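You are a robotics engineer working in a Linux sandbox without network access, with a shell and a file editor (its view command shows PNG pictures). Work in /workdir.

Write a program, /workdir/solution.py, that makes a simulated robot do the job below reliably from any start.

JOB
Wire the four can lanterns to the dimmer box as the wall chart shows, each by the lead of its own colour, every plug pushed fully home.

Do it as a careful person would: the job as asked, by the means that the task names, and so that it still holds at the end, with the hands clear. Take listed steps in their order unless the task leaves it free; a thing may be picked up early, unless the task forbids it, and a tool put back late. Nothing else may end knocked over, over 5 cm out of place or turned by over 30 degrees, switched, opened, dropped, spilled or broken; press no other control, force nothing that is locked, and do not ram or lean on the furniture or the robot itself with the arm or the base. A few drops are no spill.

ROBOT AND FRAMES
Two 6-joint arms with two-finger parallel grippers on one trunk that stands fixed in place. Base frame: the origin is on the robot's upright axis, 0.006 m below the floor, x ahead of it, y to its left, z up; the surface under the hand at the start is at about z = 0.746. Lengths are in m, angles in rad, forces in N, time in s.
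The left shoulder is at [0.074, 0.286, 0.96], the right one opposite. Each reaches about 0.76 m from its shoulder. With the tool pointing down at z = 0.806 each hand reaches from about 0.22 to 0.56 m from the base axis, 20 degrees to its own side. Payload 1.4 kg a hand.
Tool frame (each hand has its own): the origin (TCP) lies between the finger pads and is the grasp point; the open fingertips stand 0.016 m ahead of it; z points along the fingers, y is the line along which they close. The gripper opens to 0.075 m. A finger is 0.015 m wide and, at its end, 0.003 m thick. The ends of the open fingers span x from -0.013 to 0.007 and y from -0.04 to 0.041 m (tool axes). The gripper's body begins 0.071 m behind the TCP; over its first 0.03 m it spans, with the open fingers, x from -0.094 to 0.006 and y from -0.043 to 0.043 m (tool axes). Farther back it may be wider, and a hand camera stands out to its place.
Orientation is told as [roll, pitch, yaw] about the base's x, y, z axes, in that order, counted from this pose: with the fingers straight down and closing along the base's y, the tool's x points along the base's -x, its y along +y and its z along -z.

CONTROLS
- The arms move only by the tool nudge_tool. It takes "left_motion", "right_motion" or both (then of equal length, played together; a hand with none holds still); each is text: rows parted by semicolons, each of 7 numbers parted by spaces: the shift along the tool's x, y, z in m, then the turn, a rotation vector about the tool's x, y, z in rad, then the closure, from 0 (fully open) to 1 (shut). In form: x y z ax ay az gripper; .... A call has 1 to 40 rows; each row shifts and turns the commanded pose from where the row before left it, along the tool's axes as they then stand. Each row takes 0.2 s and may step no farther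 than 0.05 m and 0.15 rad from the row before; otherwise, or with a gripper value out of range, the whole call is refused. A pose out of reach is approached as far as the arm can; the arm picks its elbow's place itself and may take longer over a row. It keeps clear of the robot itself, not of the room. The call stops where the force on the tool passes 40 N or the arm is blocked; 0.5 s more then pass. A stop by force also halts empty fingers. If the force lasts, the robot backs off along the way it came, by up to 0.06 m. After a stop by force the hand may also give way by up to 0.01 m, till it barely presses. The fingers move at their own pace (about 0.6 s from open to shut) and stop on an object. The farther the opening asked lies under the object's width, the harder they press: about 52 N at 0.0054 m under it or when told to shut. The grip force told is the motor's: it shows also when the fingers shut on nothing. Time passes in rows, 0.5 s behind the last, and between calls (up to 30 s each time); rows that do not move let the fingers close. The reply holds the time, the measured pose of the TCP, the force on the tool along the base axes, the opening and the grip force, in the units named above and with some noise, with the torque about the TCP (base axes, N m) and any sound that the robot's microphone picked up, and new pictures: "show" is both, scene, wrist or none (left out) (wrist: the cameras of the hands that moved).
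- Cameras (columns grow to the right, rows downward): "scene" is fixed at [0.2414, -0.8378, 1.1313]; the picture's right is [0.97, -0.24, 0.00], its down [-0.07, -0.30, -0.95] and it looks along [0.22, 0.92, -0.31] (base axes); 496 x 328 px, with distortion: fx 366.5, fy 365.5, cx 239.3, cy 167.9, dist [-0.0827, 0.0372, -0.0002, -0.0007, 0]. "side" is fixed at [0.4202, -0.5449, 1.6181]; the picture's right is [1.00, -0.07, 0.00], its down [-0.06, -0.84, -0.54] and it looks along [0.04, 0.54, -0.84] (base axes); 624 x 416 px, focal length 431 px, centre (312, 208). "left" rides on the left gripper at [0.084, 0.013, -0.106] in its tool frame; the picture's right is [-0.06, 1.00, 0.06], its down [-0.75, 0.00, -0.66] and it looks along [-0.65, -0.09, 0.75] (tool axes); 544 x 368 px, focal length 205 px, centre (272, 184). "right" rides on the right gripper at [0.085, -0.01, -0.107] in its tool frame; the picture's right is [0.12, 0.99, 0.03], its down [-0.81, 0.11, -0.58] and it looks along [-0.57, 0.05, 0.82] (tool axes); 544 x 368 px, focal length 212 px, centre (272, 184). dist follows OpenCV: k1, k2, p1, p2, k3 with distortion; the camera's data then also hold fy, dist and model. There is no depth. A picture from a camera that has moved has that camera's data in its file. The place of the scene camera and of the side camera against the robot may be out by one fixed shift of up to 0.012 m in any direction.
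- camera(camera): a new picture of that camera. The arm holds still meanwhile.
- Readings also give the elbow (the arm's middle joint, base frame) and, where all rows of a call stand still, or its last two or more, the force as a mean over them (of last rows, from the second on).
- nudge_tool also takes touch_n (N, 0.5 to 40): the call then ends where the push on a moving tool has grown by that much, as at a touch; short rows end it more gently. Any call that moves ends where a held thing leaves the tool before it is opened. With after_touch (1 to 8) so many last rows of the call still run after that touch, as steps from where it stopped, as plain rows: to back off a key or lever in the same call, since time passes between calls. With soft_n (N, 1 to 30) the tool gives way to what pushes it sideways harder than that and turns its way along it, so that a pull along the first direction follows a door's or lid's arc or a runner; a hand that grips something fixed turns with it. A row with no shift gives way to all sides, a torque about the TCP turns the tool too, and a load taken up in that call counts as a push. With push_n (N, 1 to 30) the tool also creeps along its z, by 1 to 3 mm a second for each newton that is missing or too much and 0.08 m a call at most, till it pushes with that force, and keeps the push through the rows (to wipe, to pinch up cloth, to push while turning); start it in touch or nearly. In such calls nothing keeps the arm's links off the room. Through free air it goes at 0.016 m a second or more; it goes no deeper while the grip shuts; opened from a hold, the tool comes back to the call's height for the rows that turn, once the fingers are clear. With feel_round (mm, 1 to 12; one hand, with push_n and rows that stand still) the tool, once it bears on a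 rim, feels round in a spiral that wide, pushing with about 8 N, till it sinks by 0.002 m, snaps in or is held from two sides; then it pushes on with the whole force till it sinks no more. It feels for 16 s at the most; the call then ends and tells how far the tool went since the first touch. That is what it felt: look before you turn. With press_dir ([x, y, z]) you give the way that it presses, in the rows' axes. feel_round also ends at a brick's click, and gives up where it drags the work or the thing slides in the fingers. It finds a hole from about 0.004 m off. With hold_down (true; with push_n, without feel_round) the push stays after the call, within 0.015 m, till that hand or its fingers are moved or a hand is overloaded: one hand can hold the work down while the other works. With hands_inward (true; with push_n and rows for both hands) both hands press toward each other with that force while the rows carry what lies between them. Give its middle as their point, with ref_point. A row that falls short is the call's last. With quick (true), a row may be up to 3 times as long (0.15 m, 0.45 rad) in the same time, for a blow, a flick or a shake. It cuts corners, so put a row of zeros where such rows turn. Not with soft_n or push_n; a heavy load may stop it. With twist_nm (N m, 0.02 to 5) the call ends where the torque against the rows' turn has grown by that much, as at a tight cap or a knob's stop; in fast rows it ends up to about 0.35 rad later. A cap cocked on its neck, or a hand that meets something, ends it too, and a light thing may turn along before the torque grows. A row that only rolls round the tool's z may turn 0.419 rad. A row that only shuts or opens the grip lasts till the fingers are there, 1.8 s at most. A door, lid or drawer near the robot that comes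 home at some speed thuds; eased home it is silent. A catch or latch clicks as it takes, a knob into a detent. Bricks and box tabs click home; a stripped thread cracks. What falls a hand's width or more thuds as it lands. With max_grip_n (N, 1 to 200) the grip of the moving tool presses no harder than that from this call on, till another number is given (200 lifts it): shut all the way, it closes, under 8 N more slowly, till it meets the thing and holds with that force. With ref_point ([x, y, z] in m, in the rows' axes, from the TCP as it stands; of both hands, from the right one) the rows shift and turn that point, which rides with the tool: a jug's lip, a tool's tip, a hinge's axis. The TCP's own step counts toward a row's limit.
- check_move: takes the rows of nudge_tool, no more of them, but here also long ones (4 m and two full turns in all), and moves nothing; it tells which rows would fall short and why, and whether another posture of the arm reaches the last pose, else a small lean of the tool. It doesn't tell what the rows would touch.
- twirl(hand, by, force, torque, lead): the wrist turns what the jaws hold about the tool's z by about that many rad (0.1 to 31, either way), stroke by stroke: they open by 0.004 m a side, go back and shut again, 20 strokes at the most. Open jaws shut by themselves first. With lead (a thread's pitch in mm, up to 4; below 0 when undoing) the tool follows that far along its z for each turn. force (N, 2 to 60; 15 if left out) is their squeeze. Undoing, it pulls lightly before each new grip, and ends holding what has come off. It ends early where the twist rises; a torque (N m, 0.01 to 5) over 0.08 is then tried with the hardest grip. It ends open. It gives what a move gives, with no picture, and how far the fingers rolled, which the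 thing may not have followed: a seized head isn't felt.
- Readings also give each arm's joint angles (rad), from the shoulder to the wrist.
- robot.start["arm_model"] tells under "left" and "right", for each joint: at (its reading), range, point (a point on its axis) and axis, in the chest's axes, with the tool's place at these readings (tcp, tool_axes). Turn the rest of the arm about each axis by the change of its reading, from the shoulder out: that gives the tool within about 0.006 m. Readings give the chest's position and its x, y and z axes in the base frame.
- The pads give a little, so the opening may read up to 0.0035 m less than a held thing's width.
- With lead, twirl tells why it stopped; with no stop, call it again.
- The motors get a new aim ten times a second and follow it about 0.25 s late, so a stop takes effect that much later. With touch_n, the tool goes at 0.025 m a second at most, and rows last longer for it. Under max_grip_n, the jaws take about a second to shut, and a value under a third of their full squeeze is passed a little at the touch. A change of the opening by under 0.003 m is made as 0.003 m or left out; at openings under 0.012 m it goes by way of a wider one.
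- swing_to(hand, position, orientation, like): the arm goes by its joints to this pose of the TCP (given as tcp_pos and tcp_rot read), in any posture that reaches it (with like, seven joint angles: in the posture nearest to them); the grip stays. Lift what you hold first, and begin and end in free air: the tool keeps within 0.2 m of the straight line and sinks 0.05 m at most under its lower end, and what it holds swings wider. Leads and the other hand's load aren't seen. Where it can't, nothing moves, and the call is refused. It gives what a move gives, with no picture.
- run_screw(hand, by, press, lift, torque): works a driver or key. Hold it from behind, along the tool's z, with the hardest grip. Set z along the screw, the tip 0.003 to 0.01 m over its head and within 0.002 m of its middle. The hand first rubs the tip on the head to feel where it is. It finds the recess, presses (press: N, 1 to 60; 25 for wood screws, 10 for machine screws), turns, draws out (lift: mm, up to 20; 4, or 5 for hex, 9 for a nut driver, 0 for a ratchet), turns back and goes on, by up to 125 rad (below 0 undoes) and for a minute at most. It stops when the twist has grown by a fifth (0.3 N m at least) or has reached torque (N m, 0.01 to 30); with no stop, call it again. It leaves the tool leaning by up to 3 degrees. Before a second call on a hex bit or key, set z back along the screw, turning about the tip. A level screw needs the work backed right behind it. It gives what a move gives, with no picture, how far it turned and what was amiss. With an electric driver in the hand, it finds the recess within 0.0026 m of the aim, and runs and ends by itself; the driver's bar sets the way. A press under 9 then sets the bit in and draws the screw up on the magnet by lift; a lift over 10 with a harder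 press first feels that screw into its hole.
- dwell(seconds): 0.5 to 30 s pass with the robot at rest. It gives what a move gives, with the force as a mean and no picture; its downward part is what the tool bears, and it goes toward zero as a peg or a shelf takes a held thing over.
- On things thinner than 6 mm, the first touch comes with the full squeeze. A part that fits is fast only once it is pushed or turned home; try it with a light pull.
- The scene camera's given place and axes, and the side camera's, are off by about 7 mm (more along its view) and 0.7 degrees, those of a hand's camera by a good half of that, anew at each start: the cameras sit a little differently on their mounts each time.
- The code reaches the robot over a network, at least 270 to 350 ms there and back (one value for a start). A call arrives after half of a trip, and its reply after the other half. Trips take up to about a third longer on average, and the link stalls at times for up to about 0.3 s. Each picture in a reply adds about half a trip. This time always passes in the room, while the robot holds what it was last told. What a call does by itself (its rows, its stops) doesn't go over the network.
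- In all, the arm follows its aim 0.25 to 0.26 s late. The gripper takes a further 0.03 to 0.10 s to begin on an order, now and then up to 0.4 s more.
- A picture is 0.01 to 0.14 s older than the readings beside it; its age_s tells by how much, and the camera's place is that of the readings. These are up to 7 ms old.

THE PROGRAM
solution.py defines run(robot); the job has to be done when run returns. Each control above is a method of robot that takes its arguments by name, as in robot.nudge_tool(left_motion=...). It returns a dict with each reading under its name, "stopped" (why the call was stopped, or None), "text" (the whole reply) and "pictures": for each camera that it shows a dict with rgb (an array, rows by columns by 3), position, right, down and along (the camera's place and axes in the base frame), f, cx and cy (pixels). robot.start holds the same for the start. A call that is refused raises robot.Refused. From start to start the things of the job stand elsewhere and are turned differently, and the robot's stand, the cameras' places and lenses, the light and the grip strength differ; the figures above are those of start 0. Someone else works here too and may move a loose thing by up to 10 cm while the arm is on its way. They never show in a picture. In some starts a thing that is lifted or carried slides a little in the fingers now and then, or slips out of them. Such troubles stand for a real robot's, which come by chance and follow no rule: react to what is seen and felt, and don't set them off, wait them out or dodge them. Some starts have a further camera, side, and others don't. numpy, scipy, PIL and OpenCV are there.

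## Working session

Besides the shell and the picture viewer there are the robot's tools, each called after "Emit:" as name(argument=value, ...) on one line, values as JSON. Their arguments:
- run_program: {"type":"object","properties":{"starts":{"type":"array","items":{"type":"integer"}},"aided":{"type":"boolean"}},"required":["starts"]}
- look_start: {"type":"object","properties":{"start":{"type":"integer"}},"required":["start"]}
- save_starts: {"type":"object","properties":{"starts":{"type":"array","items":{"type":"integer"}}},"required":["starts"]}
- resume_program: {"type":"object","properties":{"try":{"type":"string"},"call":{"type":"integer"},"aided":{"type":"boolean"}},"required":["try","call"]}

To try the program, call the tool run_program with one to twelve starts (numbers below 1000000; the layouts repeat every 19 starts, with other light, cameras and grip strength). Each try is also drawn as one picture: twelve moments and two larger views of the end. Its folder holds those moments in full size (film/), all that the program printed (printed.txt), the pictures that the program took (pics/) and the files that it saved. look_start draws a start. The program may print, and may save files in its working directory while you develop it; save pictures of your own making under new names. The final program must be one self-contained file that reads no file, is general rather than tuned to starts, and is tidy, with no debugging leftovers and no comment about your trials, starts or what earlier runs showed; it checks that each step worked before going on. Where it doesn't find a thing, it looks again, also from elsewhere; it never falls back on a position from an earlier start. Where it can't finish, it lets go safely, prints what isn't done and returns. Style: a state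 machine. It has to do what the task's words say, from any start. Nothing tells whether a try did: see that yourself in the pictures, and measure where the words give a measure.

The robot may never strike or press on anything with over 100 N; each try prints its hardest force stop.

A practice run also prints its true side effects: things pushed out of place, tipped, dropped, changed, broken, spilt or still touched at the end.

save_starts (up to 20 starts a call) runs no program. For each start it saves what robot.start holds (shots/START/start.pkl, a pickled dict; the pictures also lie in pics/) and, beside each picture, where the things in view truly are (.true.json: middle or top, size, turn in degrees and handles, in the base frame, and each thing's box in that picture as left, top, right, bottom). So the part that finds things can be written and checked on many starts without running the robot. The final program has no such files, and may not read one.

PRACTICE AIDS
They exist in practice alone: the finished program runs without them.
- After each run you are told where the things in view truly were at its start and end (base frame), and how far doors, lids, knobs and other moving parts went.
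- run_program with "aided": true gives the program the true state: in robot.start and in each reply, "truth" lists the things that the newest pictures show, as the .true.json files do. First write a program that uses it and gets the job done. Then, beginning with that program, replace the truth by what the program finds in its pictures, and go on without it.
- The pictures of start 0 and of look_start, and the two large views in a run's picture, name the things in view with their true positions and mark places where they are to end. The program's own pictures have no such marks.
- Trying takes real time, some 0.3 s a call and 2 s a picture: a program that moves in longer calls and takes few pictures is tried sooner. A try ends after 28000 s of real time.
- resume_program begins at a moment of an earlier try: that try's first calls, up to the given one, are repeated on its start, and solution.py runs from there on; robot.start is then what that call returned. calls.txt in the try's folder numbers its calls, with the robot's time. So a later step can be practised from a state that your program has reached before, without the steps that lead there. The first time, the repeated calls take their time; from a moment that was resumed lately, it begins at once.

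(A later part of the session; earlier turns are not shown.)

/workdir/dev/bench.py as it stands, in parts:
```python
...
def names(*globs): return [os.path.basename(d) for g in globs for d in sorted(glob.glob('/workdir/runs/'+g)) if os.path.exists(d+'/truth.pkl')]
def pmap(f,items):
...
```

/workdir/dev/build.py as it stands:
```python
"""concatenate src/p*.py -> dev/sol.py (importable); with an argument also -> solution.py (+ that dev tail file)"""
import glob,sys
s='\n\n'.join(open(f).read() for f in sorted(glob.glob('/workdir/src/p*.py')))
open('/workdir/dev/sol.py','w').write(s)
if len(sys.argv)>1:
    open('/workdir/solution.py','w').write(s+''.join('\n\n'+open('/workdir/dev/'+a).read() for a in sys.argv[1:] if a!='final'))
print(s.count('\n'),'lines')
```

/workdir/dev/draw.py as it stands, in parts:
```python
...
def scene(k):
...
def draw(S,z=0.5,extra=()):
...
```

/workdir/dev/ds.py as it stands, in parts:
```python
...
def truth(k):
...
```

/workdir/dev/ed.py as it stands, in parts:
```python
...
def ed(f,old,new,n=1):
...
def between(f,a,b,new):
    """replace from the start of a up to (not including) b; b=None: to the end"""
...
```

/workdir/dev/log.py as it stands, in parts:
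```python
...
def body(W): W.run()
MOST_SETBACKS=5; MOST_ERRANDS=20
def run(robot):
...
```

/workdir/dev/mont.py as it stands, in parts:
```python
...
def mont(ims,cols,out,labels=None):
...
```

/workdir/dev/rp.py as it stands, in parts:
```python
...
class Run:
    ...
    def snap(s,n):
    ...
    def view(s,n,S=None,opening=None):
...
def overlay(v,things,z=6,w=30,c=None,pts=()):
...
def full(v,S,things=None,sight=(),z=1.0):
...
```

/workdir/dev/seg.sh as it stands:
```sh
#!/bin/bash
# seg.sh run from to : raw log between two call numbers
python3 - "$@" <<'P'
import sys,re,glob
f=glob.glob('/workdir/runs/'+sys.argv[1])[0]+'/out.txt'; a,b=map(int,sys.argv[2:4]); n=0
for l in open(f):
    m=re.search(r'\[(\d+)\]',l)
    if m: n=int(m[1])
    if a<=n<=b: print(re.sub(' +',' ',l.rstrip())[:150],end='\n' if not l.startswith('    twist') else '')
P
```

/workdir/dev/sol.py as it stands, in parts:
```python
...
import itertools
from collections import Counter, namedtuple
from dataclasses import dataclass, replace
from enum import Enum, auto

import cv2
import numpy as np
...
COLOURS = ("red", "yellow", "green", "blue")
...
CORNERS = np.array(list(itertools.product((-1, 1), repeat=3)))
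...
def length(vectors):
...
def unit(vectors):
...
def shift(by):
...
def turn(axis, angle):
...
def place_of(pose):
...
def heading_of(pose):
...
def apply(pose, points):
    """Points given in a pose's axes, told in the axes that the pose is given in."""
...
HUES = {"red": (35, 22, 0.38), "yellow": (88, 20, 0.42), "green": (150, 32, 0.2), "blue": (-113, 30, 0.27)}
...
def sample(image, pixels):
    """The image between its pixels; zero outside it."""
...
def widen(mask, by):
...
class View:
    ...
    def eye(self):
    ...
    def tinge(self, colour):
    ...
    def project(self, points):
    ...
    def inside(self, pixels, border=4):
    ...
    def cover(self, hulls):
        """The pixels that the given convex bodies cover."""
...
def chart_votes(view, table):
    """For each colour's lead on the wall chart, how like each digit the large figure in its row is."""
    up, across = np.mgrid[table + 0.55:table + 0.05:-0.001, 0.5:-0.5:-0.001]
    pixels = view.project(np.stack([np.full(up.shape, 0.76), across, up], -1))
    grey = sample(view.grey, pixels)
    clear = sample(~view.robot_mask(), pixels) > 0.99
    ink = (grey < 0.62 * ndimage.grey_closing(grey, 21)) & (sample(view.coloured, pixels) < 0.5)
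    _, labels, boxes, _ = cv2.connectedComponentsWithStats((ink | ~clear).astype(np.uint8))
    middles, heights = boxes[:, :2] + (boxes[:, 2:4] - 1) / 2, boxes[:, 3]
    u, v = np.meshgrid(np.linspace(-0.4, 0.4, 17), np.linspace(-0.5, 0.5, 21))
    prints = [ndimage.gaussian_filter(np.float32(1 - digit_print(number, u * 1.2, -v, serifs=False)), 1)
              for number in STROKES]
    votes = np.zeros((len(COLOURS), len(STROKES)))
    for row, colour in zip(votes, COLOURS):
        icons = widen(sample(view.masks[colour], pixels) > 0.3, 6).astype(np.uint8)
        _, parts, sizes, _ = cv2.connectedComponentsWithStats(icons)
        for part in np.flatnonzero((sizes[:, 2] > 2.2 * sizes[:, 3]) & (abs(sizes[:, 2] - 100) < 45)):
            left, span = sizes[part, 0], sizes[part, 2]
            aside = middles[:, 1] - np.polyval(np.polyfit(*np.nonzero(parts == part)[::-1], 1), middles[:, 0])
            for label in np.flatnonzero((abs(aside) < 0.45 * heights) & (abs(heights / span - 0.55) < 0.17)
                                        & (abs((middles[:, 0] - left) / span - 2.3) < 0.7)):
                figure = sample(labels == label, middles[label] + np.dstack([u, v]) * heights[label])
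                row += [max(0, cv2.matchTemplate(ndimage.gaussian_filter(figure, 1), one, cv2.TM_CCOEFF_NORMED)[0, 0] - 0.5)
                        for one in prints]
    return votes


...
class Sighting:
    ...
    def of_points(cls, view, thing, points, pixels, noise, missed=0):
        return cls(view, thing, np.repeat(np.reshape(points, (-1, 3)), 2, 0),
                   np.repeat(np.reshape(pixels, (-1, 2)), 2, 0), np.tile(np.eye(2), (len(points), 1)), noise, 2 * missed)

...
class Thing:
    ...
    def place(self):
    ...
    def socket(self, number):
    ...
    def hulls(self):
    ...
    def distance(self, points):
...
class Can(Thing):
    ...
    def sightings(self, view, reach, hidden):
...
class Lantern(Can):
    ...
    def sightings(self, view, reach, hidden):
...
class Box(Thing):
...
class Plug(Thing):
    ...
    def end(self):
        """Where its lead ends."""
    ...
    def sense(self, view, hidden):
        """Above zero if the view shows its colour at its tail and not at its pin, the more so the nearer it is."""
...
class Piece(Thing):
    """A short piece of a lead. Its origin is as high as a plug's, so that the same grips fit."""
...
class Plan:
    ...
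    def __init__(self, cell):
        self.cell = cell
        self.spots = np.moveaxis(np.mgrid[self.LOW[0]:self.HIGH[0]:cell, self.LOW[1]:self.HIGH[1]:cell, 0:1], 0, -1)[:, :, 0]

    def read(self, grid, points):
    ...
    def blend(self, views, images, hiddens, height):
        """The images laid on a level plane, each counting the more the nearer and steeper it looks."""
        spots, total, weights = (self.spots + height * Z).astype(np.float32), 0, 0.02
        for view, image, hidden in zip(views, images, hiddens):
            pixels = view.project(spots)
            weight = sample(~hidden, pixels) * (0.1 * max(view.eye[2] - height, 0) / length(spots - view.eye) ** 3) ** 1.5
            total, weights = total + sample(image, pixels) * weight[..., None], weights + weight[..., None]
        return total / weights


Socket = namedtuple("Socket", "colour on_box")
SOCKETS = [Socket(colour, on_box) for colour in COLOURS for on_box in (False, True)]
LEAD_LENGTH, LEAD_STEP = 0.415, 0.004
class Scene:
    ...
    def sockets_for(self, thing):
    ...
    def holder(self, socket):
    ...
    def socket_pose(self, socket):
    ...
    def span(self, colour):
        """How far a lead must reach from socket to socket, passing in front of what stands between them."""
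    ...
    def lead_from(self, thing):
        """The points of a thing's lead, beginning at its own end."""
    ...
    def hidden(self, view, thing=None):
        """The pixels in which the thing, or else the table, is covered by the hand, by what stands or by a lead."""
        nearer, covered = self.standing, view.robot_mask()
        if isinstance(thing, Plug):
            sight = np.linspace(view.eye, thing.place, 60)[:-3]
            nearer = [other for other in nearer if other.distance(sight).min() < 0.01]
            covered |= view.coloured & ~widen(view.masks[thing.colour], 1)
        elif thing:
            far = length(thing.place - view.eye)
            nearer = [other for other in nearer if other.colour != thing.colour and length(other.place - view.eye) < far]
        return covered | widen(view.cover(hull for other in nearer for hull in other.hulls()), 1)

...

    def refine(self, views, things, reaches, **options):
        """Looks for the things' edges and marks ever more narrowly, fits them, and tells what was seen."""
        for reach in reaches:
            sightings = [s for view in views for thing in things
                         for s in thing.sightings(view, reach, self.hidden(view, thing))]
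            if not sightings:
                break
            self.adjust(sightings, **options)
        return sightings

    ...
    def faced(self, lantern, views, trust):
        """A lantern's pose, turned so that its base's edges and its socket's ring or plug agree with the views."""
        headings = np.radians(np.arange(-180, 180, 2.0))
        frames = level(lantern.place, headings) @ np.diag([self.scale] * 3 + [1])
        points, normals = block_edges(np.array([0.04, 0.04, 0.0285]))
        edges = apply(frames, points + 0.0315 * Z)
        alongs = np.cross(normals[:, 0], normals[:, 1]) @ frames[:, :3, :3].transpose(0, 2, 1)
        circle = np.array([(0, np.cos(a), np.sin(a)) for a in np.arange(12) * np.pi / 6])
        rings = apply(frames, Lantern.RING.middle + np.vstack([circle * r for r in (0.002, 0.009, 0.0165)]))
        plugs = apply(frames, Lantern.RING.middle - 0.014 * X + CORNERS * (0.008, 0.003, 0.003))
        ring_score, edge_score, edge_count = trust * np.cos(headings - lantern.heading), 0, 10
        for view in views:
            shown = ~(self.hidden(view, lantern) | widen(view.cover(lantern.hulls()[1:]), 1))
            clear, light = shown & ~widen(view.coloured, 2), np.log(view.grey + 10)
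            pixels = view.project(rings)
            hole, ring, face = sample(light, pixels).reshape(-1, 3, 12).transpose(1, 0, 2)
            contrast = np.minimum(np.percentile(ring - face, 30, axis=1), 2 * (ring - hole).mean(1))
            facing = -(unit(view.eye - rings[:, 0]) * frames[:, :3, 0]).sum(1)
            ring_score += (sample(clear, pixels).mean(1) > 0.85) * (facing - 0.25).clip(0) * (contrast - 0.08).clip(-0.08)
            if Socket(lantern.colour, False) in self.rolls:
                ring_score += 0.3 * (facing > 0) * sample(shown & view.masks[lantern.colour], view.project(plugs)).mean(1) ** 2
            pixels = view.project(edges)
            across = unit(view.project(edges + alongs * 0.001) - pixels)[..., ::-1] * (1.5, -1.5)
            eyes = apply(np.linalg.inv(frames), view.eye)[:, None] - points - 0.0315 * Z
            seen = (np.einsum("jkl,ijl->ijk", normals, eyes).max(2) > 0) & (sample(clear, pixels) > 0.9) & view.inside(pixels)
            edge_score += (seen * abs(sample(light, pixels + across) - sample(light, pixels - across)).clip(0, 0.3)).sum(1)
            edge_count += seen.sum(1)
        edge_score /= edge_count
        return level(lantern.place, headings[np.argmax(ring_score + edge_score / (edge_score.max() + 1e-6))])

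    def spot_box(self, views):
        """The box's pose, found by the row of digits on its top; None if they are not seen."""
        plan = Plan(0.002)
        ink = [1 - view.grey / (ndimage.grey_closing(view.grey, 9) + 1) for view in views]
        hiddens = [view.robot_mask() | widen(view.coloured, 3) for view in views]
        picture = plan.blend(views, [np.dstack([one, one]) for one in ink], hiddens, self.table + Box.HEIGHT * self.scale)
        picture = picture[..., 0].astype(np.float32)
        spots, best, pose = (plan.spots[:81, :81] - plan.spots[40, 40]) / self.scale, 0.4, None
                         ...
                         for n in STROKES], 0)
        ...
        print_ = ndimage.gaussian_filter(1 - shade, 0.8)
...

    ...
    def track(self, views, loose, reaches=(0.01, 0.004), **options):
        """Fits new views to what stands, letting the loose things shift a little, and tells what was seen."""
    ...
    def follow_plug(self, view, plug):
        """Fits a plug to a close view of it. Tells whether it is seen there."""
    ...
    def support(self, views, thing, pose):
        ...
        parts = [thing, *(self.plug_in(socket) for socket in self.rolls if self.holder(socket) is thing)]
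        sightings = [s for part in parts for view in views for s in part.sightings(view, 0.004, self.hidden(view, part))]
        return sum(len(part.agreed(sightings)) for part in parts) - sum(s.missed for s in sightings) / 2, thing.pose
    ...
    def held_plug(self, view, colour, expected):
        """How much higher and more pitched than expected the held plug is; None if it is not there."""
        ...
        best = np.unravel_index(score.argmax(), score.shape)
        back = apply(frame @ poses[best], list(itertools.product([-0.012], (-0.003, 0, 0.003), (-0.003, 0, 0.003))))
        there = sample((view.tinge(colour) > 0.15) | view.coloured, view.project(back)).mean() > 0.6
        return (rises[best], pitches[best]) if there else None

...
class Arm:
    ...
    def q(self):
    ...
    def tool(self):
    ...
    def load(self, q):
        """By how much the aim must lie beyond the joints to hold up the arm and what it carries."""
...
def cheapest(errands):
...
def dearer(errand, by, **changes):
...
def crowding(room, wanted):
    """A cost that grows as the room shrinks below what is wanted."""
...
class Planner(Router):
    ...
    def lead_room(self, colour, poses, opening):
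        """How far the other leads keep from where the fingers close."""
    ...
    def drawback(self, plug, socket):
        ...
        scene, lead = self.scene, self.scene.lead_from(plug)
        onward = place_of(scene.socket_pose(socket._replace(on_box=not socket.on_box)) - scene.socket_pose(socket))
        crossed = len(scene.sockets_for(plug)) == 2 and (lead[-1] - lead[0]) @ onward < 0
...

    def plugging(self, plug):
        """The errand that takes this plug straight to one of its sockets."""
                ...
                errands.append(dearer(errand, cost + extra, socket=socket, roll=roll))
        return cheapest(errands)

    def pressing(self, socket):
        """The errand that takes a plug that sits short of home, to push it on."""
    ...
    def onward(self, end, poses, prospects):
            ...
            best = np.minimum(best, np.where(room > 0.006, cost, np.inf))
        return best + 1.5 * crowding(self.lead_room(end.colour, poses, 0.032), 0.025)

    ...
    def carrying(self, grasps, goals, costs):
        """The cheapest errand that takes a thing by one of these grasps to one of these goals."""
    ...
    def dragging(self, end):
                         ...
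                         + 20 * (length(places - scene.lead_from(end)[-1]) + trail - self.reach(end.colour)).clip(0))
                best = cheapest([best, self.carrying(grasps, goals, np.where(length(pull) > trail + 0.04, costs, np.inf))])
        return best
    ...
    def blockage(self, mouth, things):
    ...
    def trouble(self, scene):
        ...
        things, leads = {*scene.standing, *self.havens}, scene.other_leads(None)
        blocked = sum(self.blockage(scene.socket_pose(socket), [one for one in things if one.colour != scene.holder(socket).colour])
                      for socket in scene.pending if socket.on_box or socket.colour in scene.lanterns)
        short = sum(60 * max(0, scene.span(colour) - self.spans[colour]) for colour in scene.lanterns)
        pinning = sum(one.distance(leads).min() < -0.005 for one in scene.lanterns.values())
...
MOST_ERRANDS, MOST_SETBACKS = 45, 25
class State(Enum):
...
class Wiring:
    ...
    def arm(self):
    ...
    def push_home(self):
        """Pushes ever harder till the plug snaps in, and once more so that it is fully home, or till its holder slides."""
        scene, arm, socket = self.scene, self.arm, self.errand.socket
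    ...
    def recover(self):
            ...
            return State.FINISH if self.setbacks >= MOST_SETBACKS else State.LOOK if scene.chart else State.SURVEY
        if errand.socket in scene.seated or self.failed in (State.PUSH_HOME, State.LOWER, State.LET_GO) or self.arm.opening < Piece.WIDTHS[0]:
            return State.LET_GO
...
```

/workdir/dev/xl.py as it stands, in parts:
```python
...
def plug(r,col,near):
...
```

```bash
cd /workdir/dev; python3 build.py final; ./seg.sh 051_start383 401 470; cat mv.py | head -20; python3 - <<'P'
from rp import *
R=Run('051_start383'); T=pickle.load(open(R.d+'/truth.pkl','rb'))
ks=[k for k in sorted(R.M) if 401<k<480]; print(ks)
S=R.snap(410)['scene']
ims=[];N=[]
for k in ks[:12]:
    v=R.view(k,S); S.track([v],[]); ims.append(full(v,S,z=.7)); N.append(k)
    print(k,[(t['name'][:8],t['centre'],t.get('tilt')) for t in T[k] if t['name'] in('blue plug','blue can lantern') and t['centre'][1]<-.2])
mont(ims,4,'../view/a.png',N)
P
```

```text
2153 lines
[401] t1021 r1477 choose
 => 401 right blue plug [262 62] 135 -> bL cost 0.74 lean 0.78 hd -0 roll 0.0 open 0.032
[401] t1021 r1477 pick
 shut [406] [0.1] w 0.0104
 held [408] -1.6 1.7 w 0.0104
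[408] t1035 r1491 line_up
 carry [417] lag [ 1.4 6.7 -0.8]
 held [418] 0.0 0.0 w 0.0104
 held [420] -1.8 1.7 w 0.0104
 held [422] -1.2 -1.7 w 0.0104
 from [-10.7 6.8 7.7]
[422] t1060 r1575 find_hole
 tip [424] [ 0.9 8.2 -5.6] MISS
 tip [424] [ 0.9 8.2 -5.6] MISS
[424] t1069 r1607 back_off
[427] t1082 r1646 line_up
 carry [429] lag [-0.1 0.9 0.6]
 held [430] 0.0 0.0 w 0.0104
 held [432] -1.4 0.0 w 0.0104
 held [434] -1.4 -0.6 w 0.0104
 from [-9.6 5.2 4.5]
[434] t1091 r1677 find_hole
 tip [436] [ 1.6 8.4 -3.8] MISS
 tip [436] [ 1.6 8.4 -3.8] MISS
[436] t1100 r1710 back_off
[439] t1112 r1746 line_up
 carry [441] lag [-0.3 1.2 0.8]
 held [442] 0.0 0.0 w 0.0104
 held [444] -2.4 -0.6 w 0.0104
 held [446] -2.6 -1.1 w 0.0104
 from [-9.7 3.5 4.9]
[446] t1122 r1773 find_hole
 tip [448] [ 1.4 5.9 -5.6] MISS
 tip [448] [ 1.4 5.9 -5.6] MISS
[448] t1130 r1803 back_off
BACK_OFF: the blue plug does not find its socket
[451] t1143 r1838 recover
[453] t1145 r1843 lay
LAY: something holds the right hand back
[455] t1150 r1859 recover
[457] t1152 r1868 lower
[458] t1159 r1886 let_go
[461] t1168 r1912 look
 ! 466 heard: thud
 gaps 6 gB 1.3 bB 1.1 yL 0.3 yB 1.2 rB 1.2 rL 1.2
 plugs 6 b of gb
 gaps 12 gB 0.7 bB 0.6 yL 0.1 yB 0.5 rB 0.8 rL 0.9
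 plugs 12 of gb
"""true movements of standing things, with the state in which they showed"""
from rp import *
import sys,re
for r in sys.argv[1:]:
  for d in sorted(glob.glob('/workdir/runs/'+r)):
    T=pickle.load(open(d+'/truth.pkl','rb')); last={}; print('==',d.split('/')[-1])
    st=[(int(m[1]),m[2]) for m in re.finditer(r'^\[(\d+)\] t\d+ r\d+ (\w+)',open(d+'/out.txt').read(),re.M)]
    for n in sorted(T):
        for t in T[n] or []:
            if 'lantern' in t['name'] or 'box' in t['name']:
                if t['name'] in last:
                    m,o=last[t['name']]; dd=np.subtract(t['centre'],o['centre'])*1000; a=(t['yaw']-o['yaw']+180)%360-180
                    if length(dd)>2.5 or abs(a)>2: print(f" {m}-{n} {t['name'].split()[0]} {dd.round()} {a} tilt {t['tilt']}",[s for k,s in st if k<n][-1],[s for k,s in st if m<=k<n][:3])
                last[t['name']]=n,t
[404, 408, 418, 420, 422, 430, 432, 434, 442, 444, 446, 463, 465, 467, 469, 471, 473, 475, 477, 479]
404 []
408 []
418 [('blue plu', [0.379, -0.377, 0.821], 92), ('blue can', [0.42, -0.467, 0.816], 0)]
420 [('blue plu', [0.385, -0.389, 0.791], 91), ('blue can', [0.42, -0.467, 0.816], 0)]
422 [('blue plu', [0.391, -0.4, 0.781], 92), ('blue can', [0.42, -0.467, 0.816], 0)]
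430 [('blue plu', [0.377, -0.384, 0.823], 91), ('blue can', [0.42, -0.467, 0.816], 0)]
432 [('blue plu', [0.382, -0.393, 0.793], 91), ('blue can', [0.42, -0.467, 0.816], 0)]
434 [('blue plu', [0.388, -0.403, 0.777], 91), ('blue can', [0.42, -0.467, 0.816], 0)]
442 [('blue plu', [0.377, -0.385, 0.823], 91), ('blue can', [0.421, -0.467, 0.816], 0)]
444 [('blue plu', [0.387, -0.391, 0.794], 91), ('blue can', [0.421, -0.467, 0.816], 0)]
446 [('blue plu', [0.391, -0.4, 0.779], 91), ('blue can', [0.421, -0.467, 0.816], 0)]
463 [('blue plu', [0.244, -0.236, 0.9], 50), ('blue can', [0.421, -0.467, 0.816], 0)]
```

View /workdir/view/a.png

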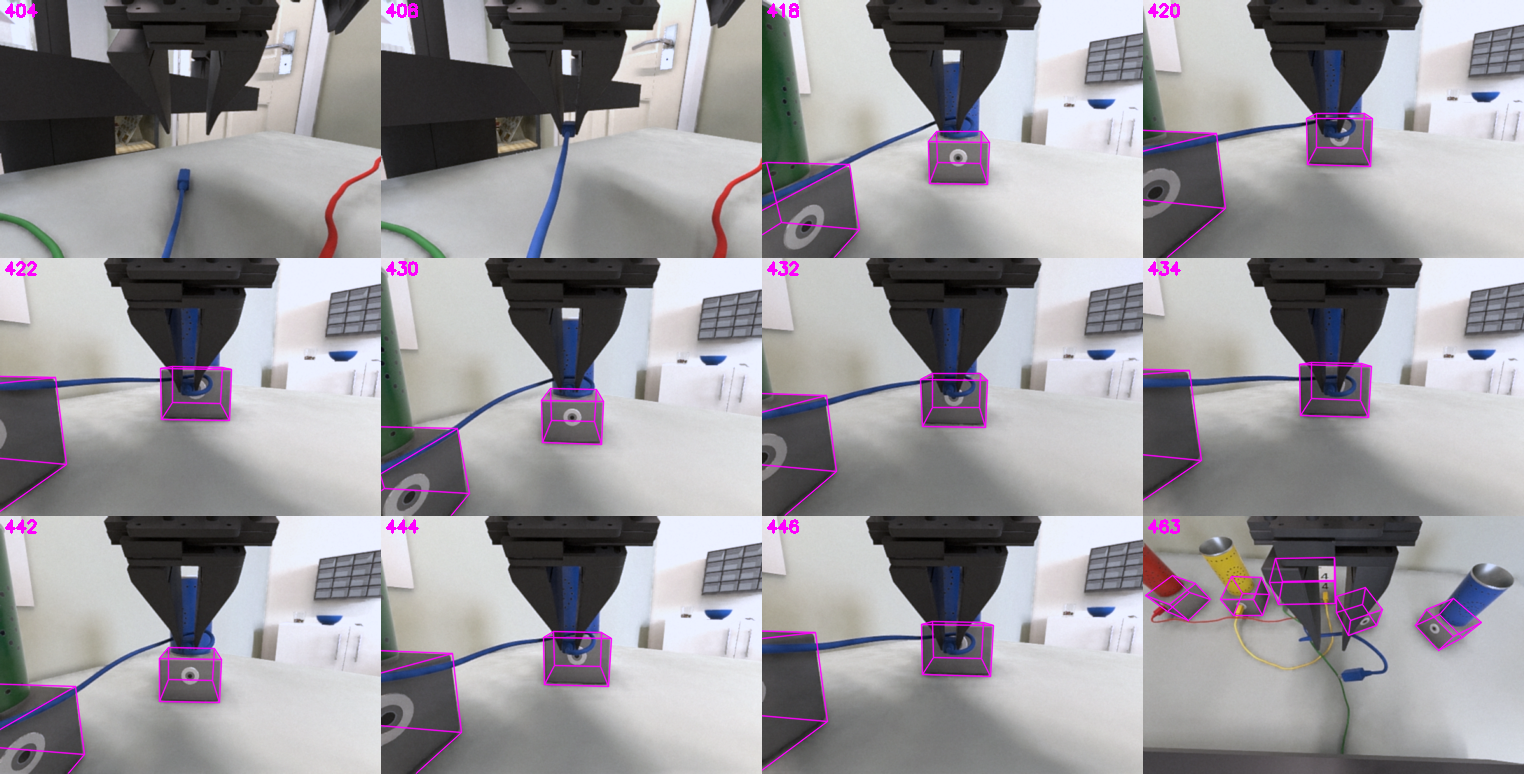

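```bash
cd /workdir/dev; cat > t_loop.py <<'P'
"""plugging errands: winding of the lead against the outcome"""
from bench import *
import sys
rows=[]
for name in names(*sys.argv[1:]):
    R=Run(name); txt=open(R.d+'/out.txt').read(); parts=re.split(r'(?m)^ => ',txt)[1:]
    for p in parts:
        m=re.match(r'(\d+) (\w+) (\w+) plug \[([^\]]*)\] \S+ -> (\w)([LB]) ',p)
        if not m or 'line_up' not in p: continue
        n=int(m[1]); S=R.snap(n)['scene']; w=[int(x) for x in m[4].split()]
        pl=min(S.plugs,key=lambda q:length(q.place[:2]*1000-w)); so=Socket(m[3],m[6]=='B'); ot=so._replace(on_box=not so.on_box)
        second=ot in S.seated; L=S.lead_from(pl)[::-1]
        d=np.diff(L[::5],axis=0); a=np.arctan2(d[:,1],d[:,0]); A,B=S.socket_pose(ot),S.socket_pose(so)
        a=np.unwrap([heading_of(A)+np.pi,*a,pl.heading]); end=a[-1]+heading_of(B)-pl.heading
        nat=heading_of(B)+(2*np.pi if B[1,3]<A[1,3] else 0)
        loop=round((end-nat)/(2*np.pi)) if second else 9
        miss=p.count('back_off'); lag=[np.array(x.split(),float) for x in re.findall(r'lag \[([^\]]*)\]',p)]; fr=[np.array(x.split(),float) for x in re.findall(r'from \[([^\]]*)\]',p)]
        rows.append((loop,miss,'holds' in p))
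        if loop in(1,-1) or miss or 'holds' in p: print(name[-3:],n,m[2][0],m[5]+m[6],'loop',loop,'miss',miss,'SNAG'*('holds' in p),f'span {S.span(m[3])/S.scale:.3f} hd {np.degrees(pl.heading):.0f}','from',fr[0] if fr else '')
for k in (9,0,1): r=[x for x in rows if abs(x[0])==k]; print(k,len(r),sum(x[1]>0 for x in r),sum(x[2] for x in r))
P
python3 t_loop.py '05[01]*'
```

```text
191 260 l gL loop 9 miss 1  span 0.271 hd -72 from [-6.7 -0.1  4.4]
191 539 r bL loop -1 miss 1  span 0.273 hd 96 from [-8.8  3.1  4.2]
192 366 l yL loop 0 miss 3  span 0.149 hd 63 from [-7.   0.8  6. ]
192 452 l yL loop 0 miss 1  span 0.171 hd 65 from [-6.5  1.1  3.3]
197 496 l rL loop 1 miss 1  span 0.218 hd -25 from [-11.1  -5.4   4.8]
202 441 r bL loop -1 miss 0  span 0.152 hd 112 from [-5.4 -0.3  7.8]
380 407 r yL loop 0 miss 3  span 0.211 hd 103 from [-7.3  9.1  1.9]
380 485 r yL loop 0 miss 1  span 0.211 hd 81 from [-5.6  0.1  5.6]
383 401 r bL loop -1 miss 3 SNAG span 0.265 hd 135 from [-10.7   6.8   7.7]
383 532 r bL loop -1 miss 0  span 0.266 hd 110 from [-8.8  2.3  5.7]
383 651 r gL loop -1 miss 0  span 0.240 hd 111 from [-5.  -1.5  9.1]
384 184 r gB loop 9 miss 2  span 0.256 hd 66 from [-6.2  0.9  4.8]
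384 335 r bB loop 9 miss 2  span 0.324 hd 98 from [-5.  -0.2  6.4]
385 540 l rL loop 1 miss 0  span 0.244 hd -123 from [-6.3 -1.   4.7]
386 152 r bB loop 9 miss 2  span 0.257 hd 60 from [-6.   2.3  4.4]
386 888 r yB loop 0 miss 1  span 0.330 hd 31 from [-4.5  2.3  4.6]
9 97 4 0
0 90 5 0
1 7 3 1
```

```bash
cd /workdir/dev; python3 mv.py 051_start380; cat > pics.py <<'P'
"""pics.py run k1 k2 ... : fitted pictures"""
from rp import *
from draw import draw
import sys
ims=[];N=[]
for a in sys.argv[1:]:
    if 'start' in a: R=Run(a); continue
    if a[0]=='m': ims.append(cv2.resize(draw(R.snap(int(a[1:]))['scene'])[40:],(381,258))); N.append(a); continue
    k=min(k for k in R.M if k>=int(a)); S=R.snap(k)['scene']; v=R.view(k,S); S.track([v],[],(.025,.015),play=.01); sg=S.track([v],[]); ims.append(full(v,S,z=.7)); N.append(k)
mont(ims,4,'../view/a.png',N)
P
python3 pics.py 051_start380 m407 408 413 417 421 m485 m134 m176
```

```text
== 051_start380
 137-152 yellow [ -4. -43.   0.] 50.0 tilt 0 look ['lay', 'let_go', 'look']
 179-190 yellow [ 5. 33.  0.] -25.0 tilt 0 look ['lay', 'let_go', 'look']
 414-418 red [ 4. -9.  0.] 29.0 tilt 0 line_up ['line_up']
 511-523 yellow [ 4. 11.  0.] -4.0 tilt 0 look ['find_hole', 'push_home', 'let_go']
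```

View /workdir/view/a.png

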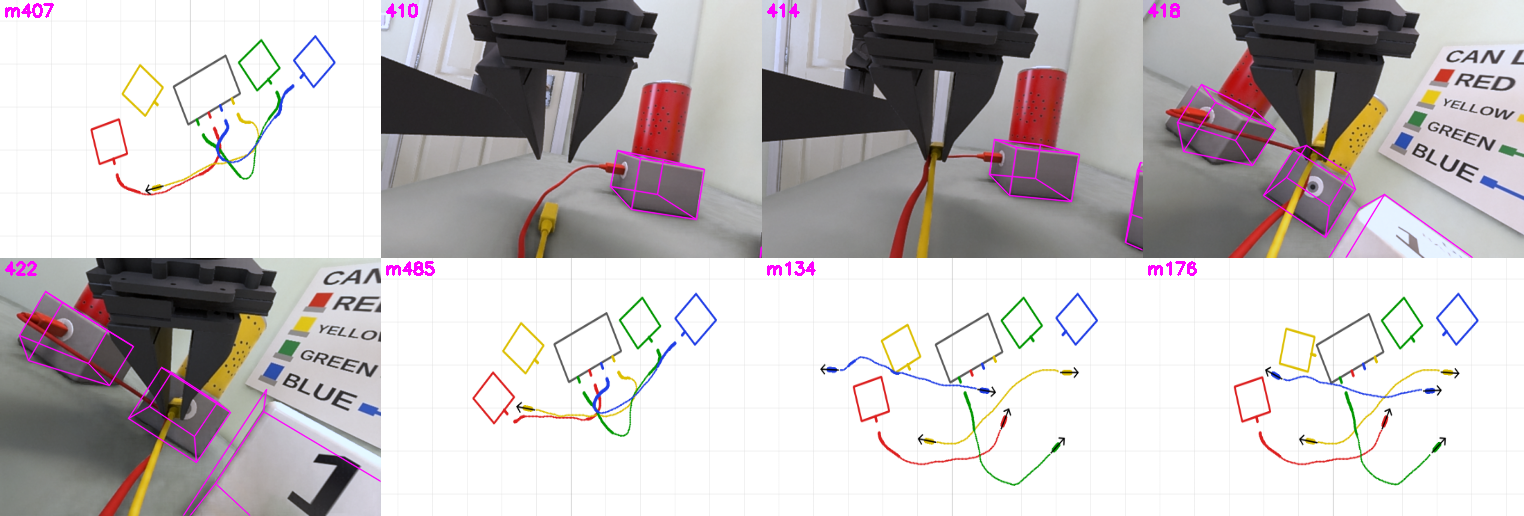

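```bash
cd /workdir/dev; cat > t_foreign.py <<'P'
"""foreign colour at the fingertips after the lift"""
from bench import *
import sys
def one(name):
    R=Run(name); o=[]
    st=[(int(m[1]),m[2]) for m in re.finditer(r'^\[(\d+)\] t\d+ r\d+ (\w+)',open(R.d+'/out.txt').read(),re.M)]
    for (n,a),(m,b) in itertools.pairwise(st):
        if a=='pick' and b=='line_up':
            D=R.snap(m); S=D['scene']; c=D['errand'].thing.colour; r=[]
            for k in (m,min(k for k in R.M if k>m)):
                v=R.view(k,S); f=v.tool@D['gripped']
                zone=v.cover([apply(f,CORNERS*(.02,.014,.014)-.006*Z)])&~widen(v.cover(l.hulls()[1] for l in S.lanterns.values()),8)
                p=np.round(v.project(place_of(f))).astype(int)
                r.append((max((v.masks[x]&zone&~widen(v.masks[c],1)&(v.grey>25)).sum() for x in COLOURS if x!=c),cv2.resize(v.image.clip(0,255).astype(np.uint8)[max(0,p[1]-70):p[1]+20,p[0]-45:p[0]+45][::-1,::-1],(150,150))))
            o.append((r[0][0],r[1][0],f'{name[-3:]} {m} {r[0][0]} {r[1][0]}',np.hstack([r[0][1],r[1][1]])))
    return o
if __name__=='__main__':
    o=sorted(sum(pmap(one,names(*sys.argv[1:])),[]),key=lambda x:-x[0]); print(len(o),[x[:2] for x in o[:40]])
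    mont([x[3] for x in o[:20]],5,'../view/a.png',[x[2] for x in o[:20]])
P
python3 t_foreign.py '05[01]*'; python3 - <<'P'
from bench import *
for name in names('05[01]*'):
    R=Run(name); o=[]
    for m in re.finditer(r'^\[(\d+)\] t\d+ r\d+ choose',open(R.d+'/out.txt').read(),re.M):
        S=R.snap(int(m[1]))['scene']
        o+=[f'{m[1]}{c[0]}{k[0]}{"*"*any(s.colour==k for s in S.rolls)}{l.distance(L).min()*1000:.1f}' for c,l in S.lanterns.items() for k,L in S.leads.items() if -.008<l.distance(L).min()<0]
    if o: print(name[-3:],o)
P
```

```text
194 [(np.int64(609), np.int64(0)), (np.int64(364), np.int64(0)), (np.int64(354), np.int64(0)), (np.int64(255), np.int64(0)), (np.int64(254), np.int64(0)), (np.int64(250), np.int64(40)), (np.int64(236), np.int64(0)), (np.int64(234), np.int64(0)), (np.int64(166), np.int64(0)), (np.int64(165), np.int64(0)), (np.int64(163), np.int64(1)), (np.int64(127), np.int64(0)), (np.int64(127), np.int64(0)), (np.int64(117), np.int64(0)), (np.int64(115), np.int64(0)), (np.int64(112), np.int64(0)), (np.int64(100), np.int64(0)), (np.int64(100), np.int64(149)), (np.int64(96), np.int64(0)), (np.int64(96), np.int64(0)), (np.int64(91), np.int64(0)), (np.int64(88), np.int64(0)), (np.int64(83), np.int64(11)), (np.int64(68), np.int64(15)), (np.int64(67), np.int64(0)), (np.int64(66), np.int64(0)), (np.int64(57), np.int64(0)), (np.int64(56), np.int64(0)), (np.int64(55), np.int64(0)), (np.int64(55), np.int64(0)), (np.int64(54), np.int64(0)), (np.int64(53), np.int64(0)), (np.int64(52), np.int64(0)), (np.int64(51), np.int64(0)), (np.int64(50), np.int64(0)), (np.int64(49), np.int64(0)), (np.int64(39), np.int64(0)), (np.int64(33), np.int64(0)), (np.int64(20), np.int64(0)), (np.int64(17), np.int64(0))]
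208 ['278yy-0.4']
```

View /workdir/view/a.png

```text
The path /workdir/view/a.png does not exist. Please provide a valid path.
```

```bash
cd /workdir/dev; python3 t_foreign.py '05[01]*' >/dev/null
```

```text
(no output)
```

View /workdir/view/a.png

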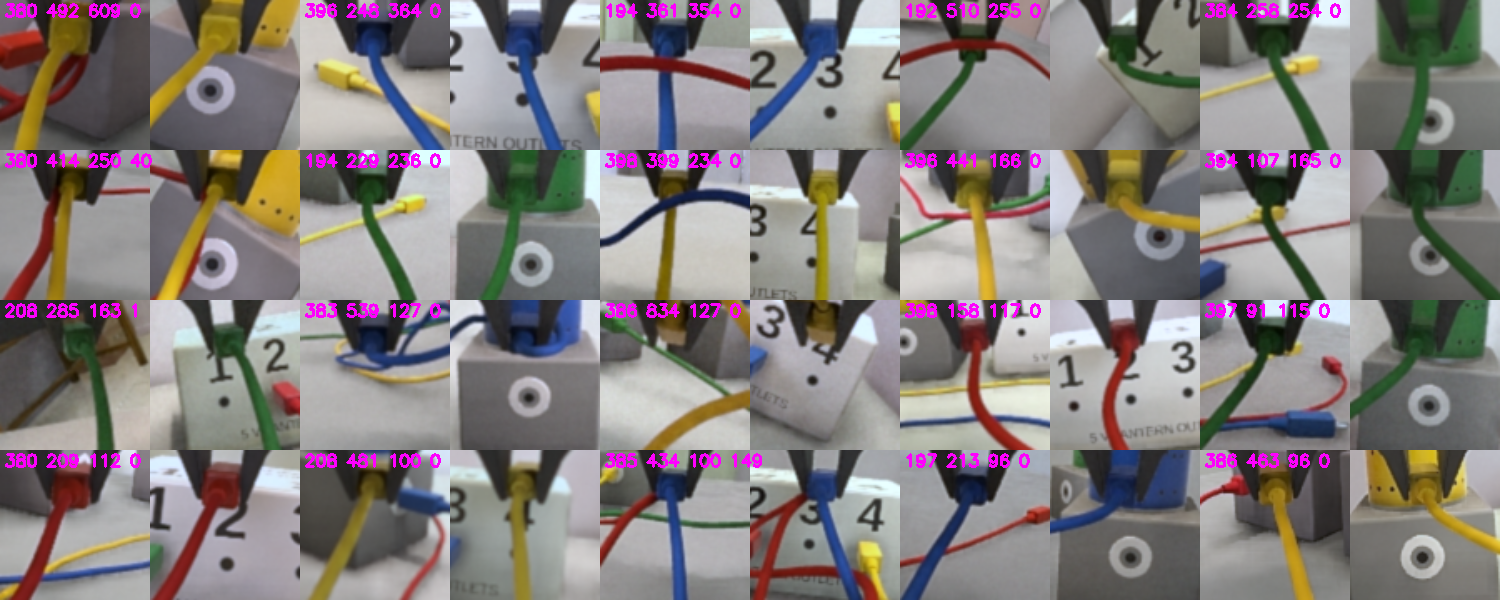

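```bash
cd /workdir/dev; cat > t_tail.py <<'P'
"""colour at the held plug's tail"""
from bench import *
import sys
def one(name):
    R=Run(name); o=[]
    st=[(int(m[1]),m[2]) for m in re.finditer(r'^\[(\d+)\] t\d+ r\d+ (\w+)',open(R.d+'/out.txt').read(),re.M)]
    for (n,a),(m,b) in itertools.pairwise(st):
        if a=='pick' and b=='line_up':
            D=R.snap(m); S=D['scene']; c=D['errand'].thing.colour
            v=R.view(m,S); r,p=D['slides'][-1]; f=v.tool@D['gripped']@shift(r*Z)@turn('y',p)
            px=v.project(apply(f,np.outer(np.linspace(-.015,-.023,5),X)))
            face=v.project(apply(f,list(itertools.product([-.0128],(-.0045,.0045),(-.004,0,.004)))))
            t=np.median(sample(v.tinge(c),px)); g=np.median(sample(v.grey,px))/np.median(sample(v.grey,face))
            p=np.round(v.project(place_of(f))).astype(int)
            o.append((t,g,f'{name[-3:]} {m} {t:.2f} {g:.1f}',cv2.resize(v.image.clip(0,255).astype(np.uint8)[max(0,p[1]-30):p[1]+20,p[0]-25:p[0]+25][::-1,::-1],(170,170))))
    return o
if __name__=='__main__':
    o=sum(pmap(one,names(*sys.argv[1:])),[]); o=sorted(o,key=lambda x:x[0])[:8]+sorted(o,key=lambda x:-x[1])[:7]+[x for x in o if x[2].startswith('386 834')]
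    R=Run('051_start386'); ex=[]
    for n in (794,827):
        S=R.snap(n)['scene']; k=min(k for k in R.M if k>n); v=R.view(k,S); p=S.plugs[0]; S.track([v],[],(.025,.015),play=.01); S.track([v],[]); S.follow_plug(v,p); print(p.sense(v,S.hidden(v,p)))
        o.append((0,0,str(k),cv2.resize(overlay(v,[p],4,45,v.project(p.place)),(170,170))))
    mont([x[3] for x in o],9,'../view/a.png',[x[2] for x in o])
P
python3 t_tail.py '05[01]*'
```

```text
-7.269407041369971
-2.0484802282279295
```

View /workdir/view/a.png

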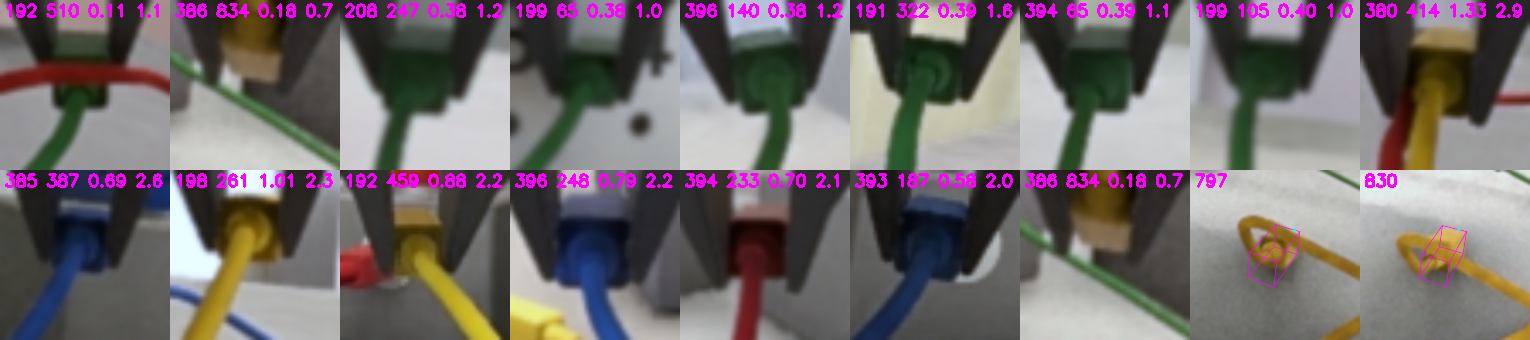

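```bash
cd /workdir/dev; python3 - <<'P'
from ed import *
between('p4','        back = apply(frame @ poses[best]','        return (rises[best]','''        tail = apply(frame @ poses[best], CORNERS * (0.003, 0.002, 0.002) - 0.017 * X)
        there = sample((view.tinge(colour) > 0.7 * HUES[colour][2]) | view.coloured, view.project(tail)).mean() > 0.6
''')
ed('p6','''    def plugging(self, plug):''','''    def looping(self, end, poses):
        """The cost of a last plug that points away from its socket's side: turning it there would loop its lead."""
        socket, *others = self.scene.sockets_for(end)
        mouth, first = (self.scene.socket_pose(one) for one in (socket, socket.mate))
        side = 0 if others else np.sign(place_of(mouth - first)[1])
        return 2 * (side * np.sin(heading_of(poses) - heading_of(mouth)) < -0.5)

    def plugging(self, plug):''')
ed('p6','''        return cheapest(errands)

    def pressing''','''        return dearer(cheapest(errands), self.looping(plug, plug.pose))

    def pressing''')
ed('p6','socket._replace(on_box=not socket.on_box)','socket.mate')
ed('p6','return best + 1.5 * crowding(self.lead_room(end.colour, poses, 0.032), 0.025)','return best + self.looping(end, poses) + 1.5 * crowding(self.lead_room(end.colour, poses, 0.032), 0.025)')
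ed('p4','''Socket = namedtuple("Socket", "colour on_box")
''','''class Socket(NamedTuple):
    colour: str
    on_box: bool

    @property
    def mate(self):
        """The socket for the other end of the same lead."""
        return Socket(self.colour, not self.on_box)


''')
ed('p0','''from collections import Counter, namedtuple
from dataclasses import dataclass, replace
from enum import Enum, auto
''','''from collections import Counter
from dataclasses import dataclass, replace
from enum import Enum, auto
from typing import NamedTuple
''')
P
python3 build.py; sed -i 's/if loop in(1,-1) or miss or .holds. in p: print(/if (loop in(1,-1))!=bool(Planner(S).looping(pl,pl.pose)): print(/' t_loop.py; python3 t_loop.py '05[01]*'; cat > t_held.py <<'P'
"""all held-plug views that the current check would reject"""
from bench import *
import sys
def one(name):
    R=Run(name); o=[]; N=0
    st=[(int(m[1]),m[2]) for m in re.finditer(r'^\[(\d+)\] t\d+ r\d+ (\w+)',open(R.d+'/out.txt').read(),re.M)]
    for (n,a),(m,b) in itertools.pairwise(st):
        if a=='line_up':
            D=R.snap(n); S=D['scene']
            for k in [k for k in R.M if n<=k<=m]:
                N+=1
                if S.held_plug(R.view(k,S),D['errand'].thing.colour,D['gripped']) is None: o.append((name[-3:],k))
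    return N,o
if __name__=='__main__':
    r=pmap(one,names(*sys.argv[1:])); print(sum(x[0] for x in r),sum((x[1] for x in r),[]))
P
python3 t_held.py '05[01]*'; awk 'length>120 {print FILENAME": "FNR": "length}' ../src/*.py
```

```text
2170 lines
195 496 l bB loop 0 miss 0  span 0.298 hd -72 from [-5.7  1.   6.4]
383 401 r bL loop -1 miss 3 SNAG span 0.265 hd 135 from [-10.7   6.8   7.7]
383 532 r bL loop -1 miss 0  span 0.266 hd 110 from [-8.8  2.3  5.7]
9 97 4 0
0 90 5 0
1 7 3 1
825 [('386', 834)]
../src/p2_vision.py: 249: 124
../src/p3_things.py: 21: 121
../src/p4_scene.py: 11: 125
../src/p4_scene.py: 33: 122
../src/p4_scene.py: 171: 121
../src/p4_scene.py: 270: 122
../src/p4_scene.py: 272: 127
../src/p4_scene.py: 276: 126
../src/p4_scene.py: 277: 123
../src/p4_scene.py: 287: 122
../src/p4_scene.py: 411: 121
../src/p6_planner.py: 309: 123
../src/p6_planner.py: 354: 132
../src/p7_machine.py: 355: 123
../src/p7_machine.py: 422: 142
```

```bash
cd /workdir/dev; python3 - <<'P'
from ed import *
ed('p6','side * np.sin(heading_of(poses) - heading_of(mouth)) < -0.5','side * (heading_of(poses) - heading_of(mouth)) < -0.5')
ed('p2','''                row += [max(0, cv2.matchTemplate(ndimage.gaussian_filter(figure, 1), one, cv2.TM_CCOEFF_NORMED)[0, 0] - 0.5)
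                        for one in prints]''','''                figure = ndimage.gaussian_filter(figure, 1)
                row += [max(0, cv2.matchTemplate(figure, one, cv2.TM_CCOEFF_NORMED)[0, 0] - 0.5) for one in prints]''')
ed('p3','''        return cls(view, thing, np.repeat(np.reshape(points, (-1, 3)), 2, 0),
                   np.repeat(np.reshape(pixels, (-1, 2)), 2, 0), np.tile(np.eye(2), (len(points), 1)), noise, 2 * missed)''','''        return cls(view, thing, np.reshape(points, (-1, 3)).repeat(2, 0), np.reshape(pixels, (-1, 2)).repeat(2, 0),
                   np.tile(np.eye(2), (len(points), 1)), noise, 2 * missed)''')
ed('p4','''        self.cell = cell
        self.spots = np.moveaxis(np.mgrid[self.LOW[0]:self.HIGH[0]:cell, self.LOW[1]:self.HIGH[1]:cell, 0:1], 0, -1)[:, :, 0]''','''        x, y = np.mgrid[self.LOW[0]:self.HIGH[0]:cell, self.LOW[1]:self.HIGH[1]:cell]
        self.cell, self.spots = cell, np.dstack([x, y, 0 * x])''')
ed('p4','''            pixels = view.project(spots)
            weight = sample(~hidden, pixels) * (0.1 * max(view.eye[2] - height, 0) / length(spots - view.eye) ** 3) ** 1.5''','''            pixels, above = view.project(spots), max(view.eye[2] - height, 0)
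            weight = sample(~hidden, pixels) * (0.1 * above / length(spots - view.eye) ** 3) ** 1.5''')
ed('p4','nearer = [other for other in nearer if other.colour != thing.colour and length(other.place - view.eye) < far]','nearer = [one for one in nearer if one.colour != thing.colour and length(one.place - view.eye) < far]')
between('p4','            ring_score += (sample(clear, pixels).mean(1) > 0.85)','            edge_count += seen.sum(1)','''            uncovered = sample(clear, pixels).mean(1) > 0.85
            ring_score += uncovered * (facing - 0.25).clip(0) * (contrast - 0.08).clip(-0.08)
            if Socket(lantern.colour, False) in self.rolls:
                plugged = sample(shown & view.masks[lantern.colour], view.project(plugs)).mean(1)
                ring_score += 0.3 * (facing > 0) * plugged ** 2
            pixels = view.project(edges)
            across = unit(view.project(edges + alongs * 0.001) - pixels)[..., ::-1] * (1.5, -1.5)
            eyes = apply(np.linalg.inv(frames), view.eye)[:, None] - points - 0.0315 * Z
            seen = np.einsum("jkl,ijl->ijk", normals, eyes).max(2) > 0
            seen &= (sample(clear, pixels) > 0.9) & view.inside(pixels)
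            steps = abs(sample(light, pixels + across) - sample(light, pixels - across))
            edge_score += (seen * steps.clip(0, 0.3)).sum(1)
''')
ed('p4','''        picture = plan.blend(views, [np.dstack([one, one]) for one in ink], hiddens, self.table + Box.HEIGHT * self.scale)
''','''        picture = plan.blend(views, [one[..., None] for one in ink], hiddens, self.table + Box.HEIGHT * self.scale)
''')
ed('p4','''        sightings = [s for part in parts for view in views for s in part.sightings(view, 0.004, self.hidden(view, part))]''','''        sightings = self.sightings(views, parts, 0.004)''')
ed('p4','''            sightings = [s for view in views for thing in things
                         for s in thing.sightings(view, reach, self.hidden(view, thing))]
''','''            sightings = self.sightings(views, things, reach)
''')
ed('p4','''    def refine(self,''','''    def sightings(self, views, things, reach):
        return [s for view in views for thing in things for s in thing.sightings(view, reach, self.hidden(view, thing))]

    def refine(self,''')
ed('p6','''                best = cheapest([best, self.carrying(grasps, goals, np.where(length(pull) > trail + 0.04, costs, np.inf))])''','''                costs[length(pull) <= trail + 0.04] = np.inf
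                best = cheapest([best, self.carrying(grasps, goals, costs)])''')
ed('p6','''        blocked = sum(self.blockage(scene.socket_pose(socket), [one for one in things if one.colour != scene.holder(socket).colour])
''','''        blocked = sum(self.blockage(scene.socket_pose(socket),
                                    [one for one in things if one.colour != scene.holder(socket).colour])
''')
ed('p7','"""Pushes ever harder till the plug snaps in, and once more so that it is fully home, or till its holder slides."""','"""Pushes ever harder till the plug snaps in and once more after that, or till its holder slides."""')
ed('p7','''        if errand.socket in scene.seated or self.failed in (State.PUSH_HOME, State.LOWER, State.LET_GO) or self.arm.opening < Piece.WIDTHS[0]:''','''        empty = self.arm.opening < Piece.WIDTHS[0]
        if empty or errand.socket in scene.seated or self.failed in (State.PUSH_HOME, State.LOWER, State.LET_GO):''')
ed('log.py','MOST_SETBACKS=5; MOST_ERRANDS=20','MOST_SETBACKS=9; MOST_ERRANDS=26')
P
python3 build.py; awk 'length>120 {print FILENAME": "FNR": "length}' ../src/*.py; python3 t_survey.py 0 6; python3 t_look.py 051_start380; python3 t_plan.py 3 5 6 7
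```

```text
2179 lines
0 tab 0.8 s 0.992 shift [-0.2 13.8] dev 9.5 yaw [1.2 1.5 2.1 1.7 1.2] plugs 8 11.7 3 t 17 trace 2.6 [402, 406, 402, 402] haven [] pin {'yellow': -3}
6 tab -1.3 s 0.996 shift [2.1 1.8] dev 3.4 yaw [-0.1  0.   0.1  0.4  0.2] plugs 8 3.4 2 t 17 trace 2.7 [401, 401, 398, 401] haven [] pin {}
051_start380 12 looks, needlessly unsure 0, max 26s
 3 gBr1.1 bBr1.2 yBr1.5s yLr0.3 rLr1.7 rBl0.4 bLr0.7s (gr4.0 14cm) gLr-0.1  t 1/5
 5 [red l 2cm -96] [gre r 5cm 48] [yel l 17cm 0] [red l 0cm 24] [box l 4cm 0] yBr1.3 yLl0.4s rBr1.0 gBr1.1 rLr1.1 bLr1.3s gLr2.1 (br2.5 17cm) bBr0.5s  t 9/31
 6 [gre r 11cm -48] [red l 4cm 24] bBr1.2 yLr1.5t yBr0.9s bLr1.0s rLl1.5s rBl1.3 gBr0.8 (gr2.7 15cm) gLr0.3  t 8/12
 7 [red l 4cm -24] yLr1.4 bBr1.6 bLr1.6s <drag yr3.1> yBl-0.5 (rr1.9 12cm) rLl0.5 gBl1.1 (rr2.5 12cm) [gre r 19cm 0] gLl2.1 <drag rr2.5> rBl-0.1  t 9/48
```

```bash
cd /workdir/dev; python3 build.py log.py
```

```text
2179 lines
```

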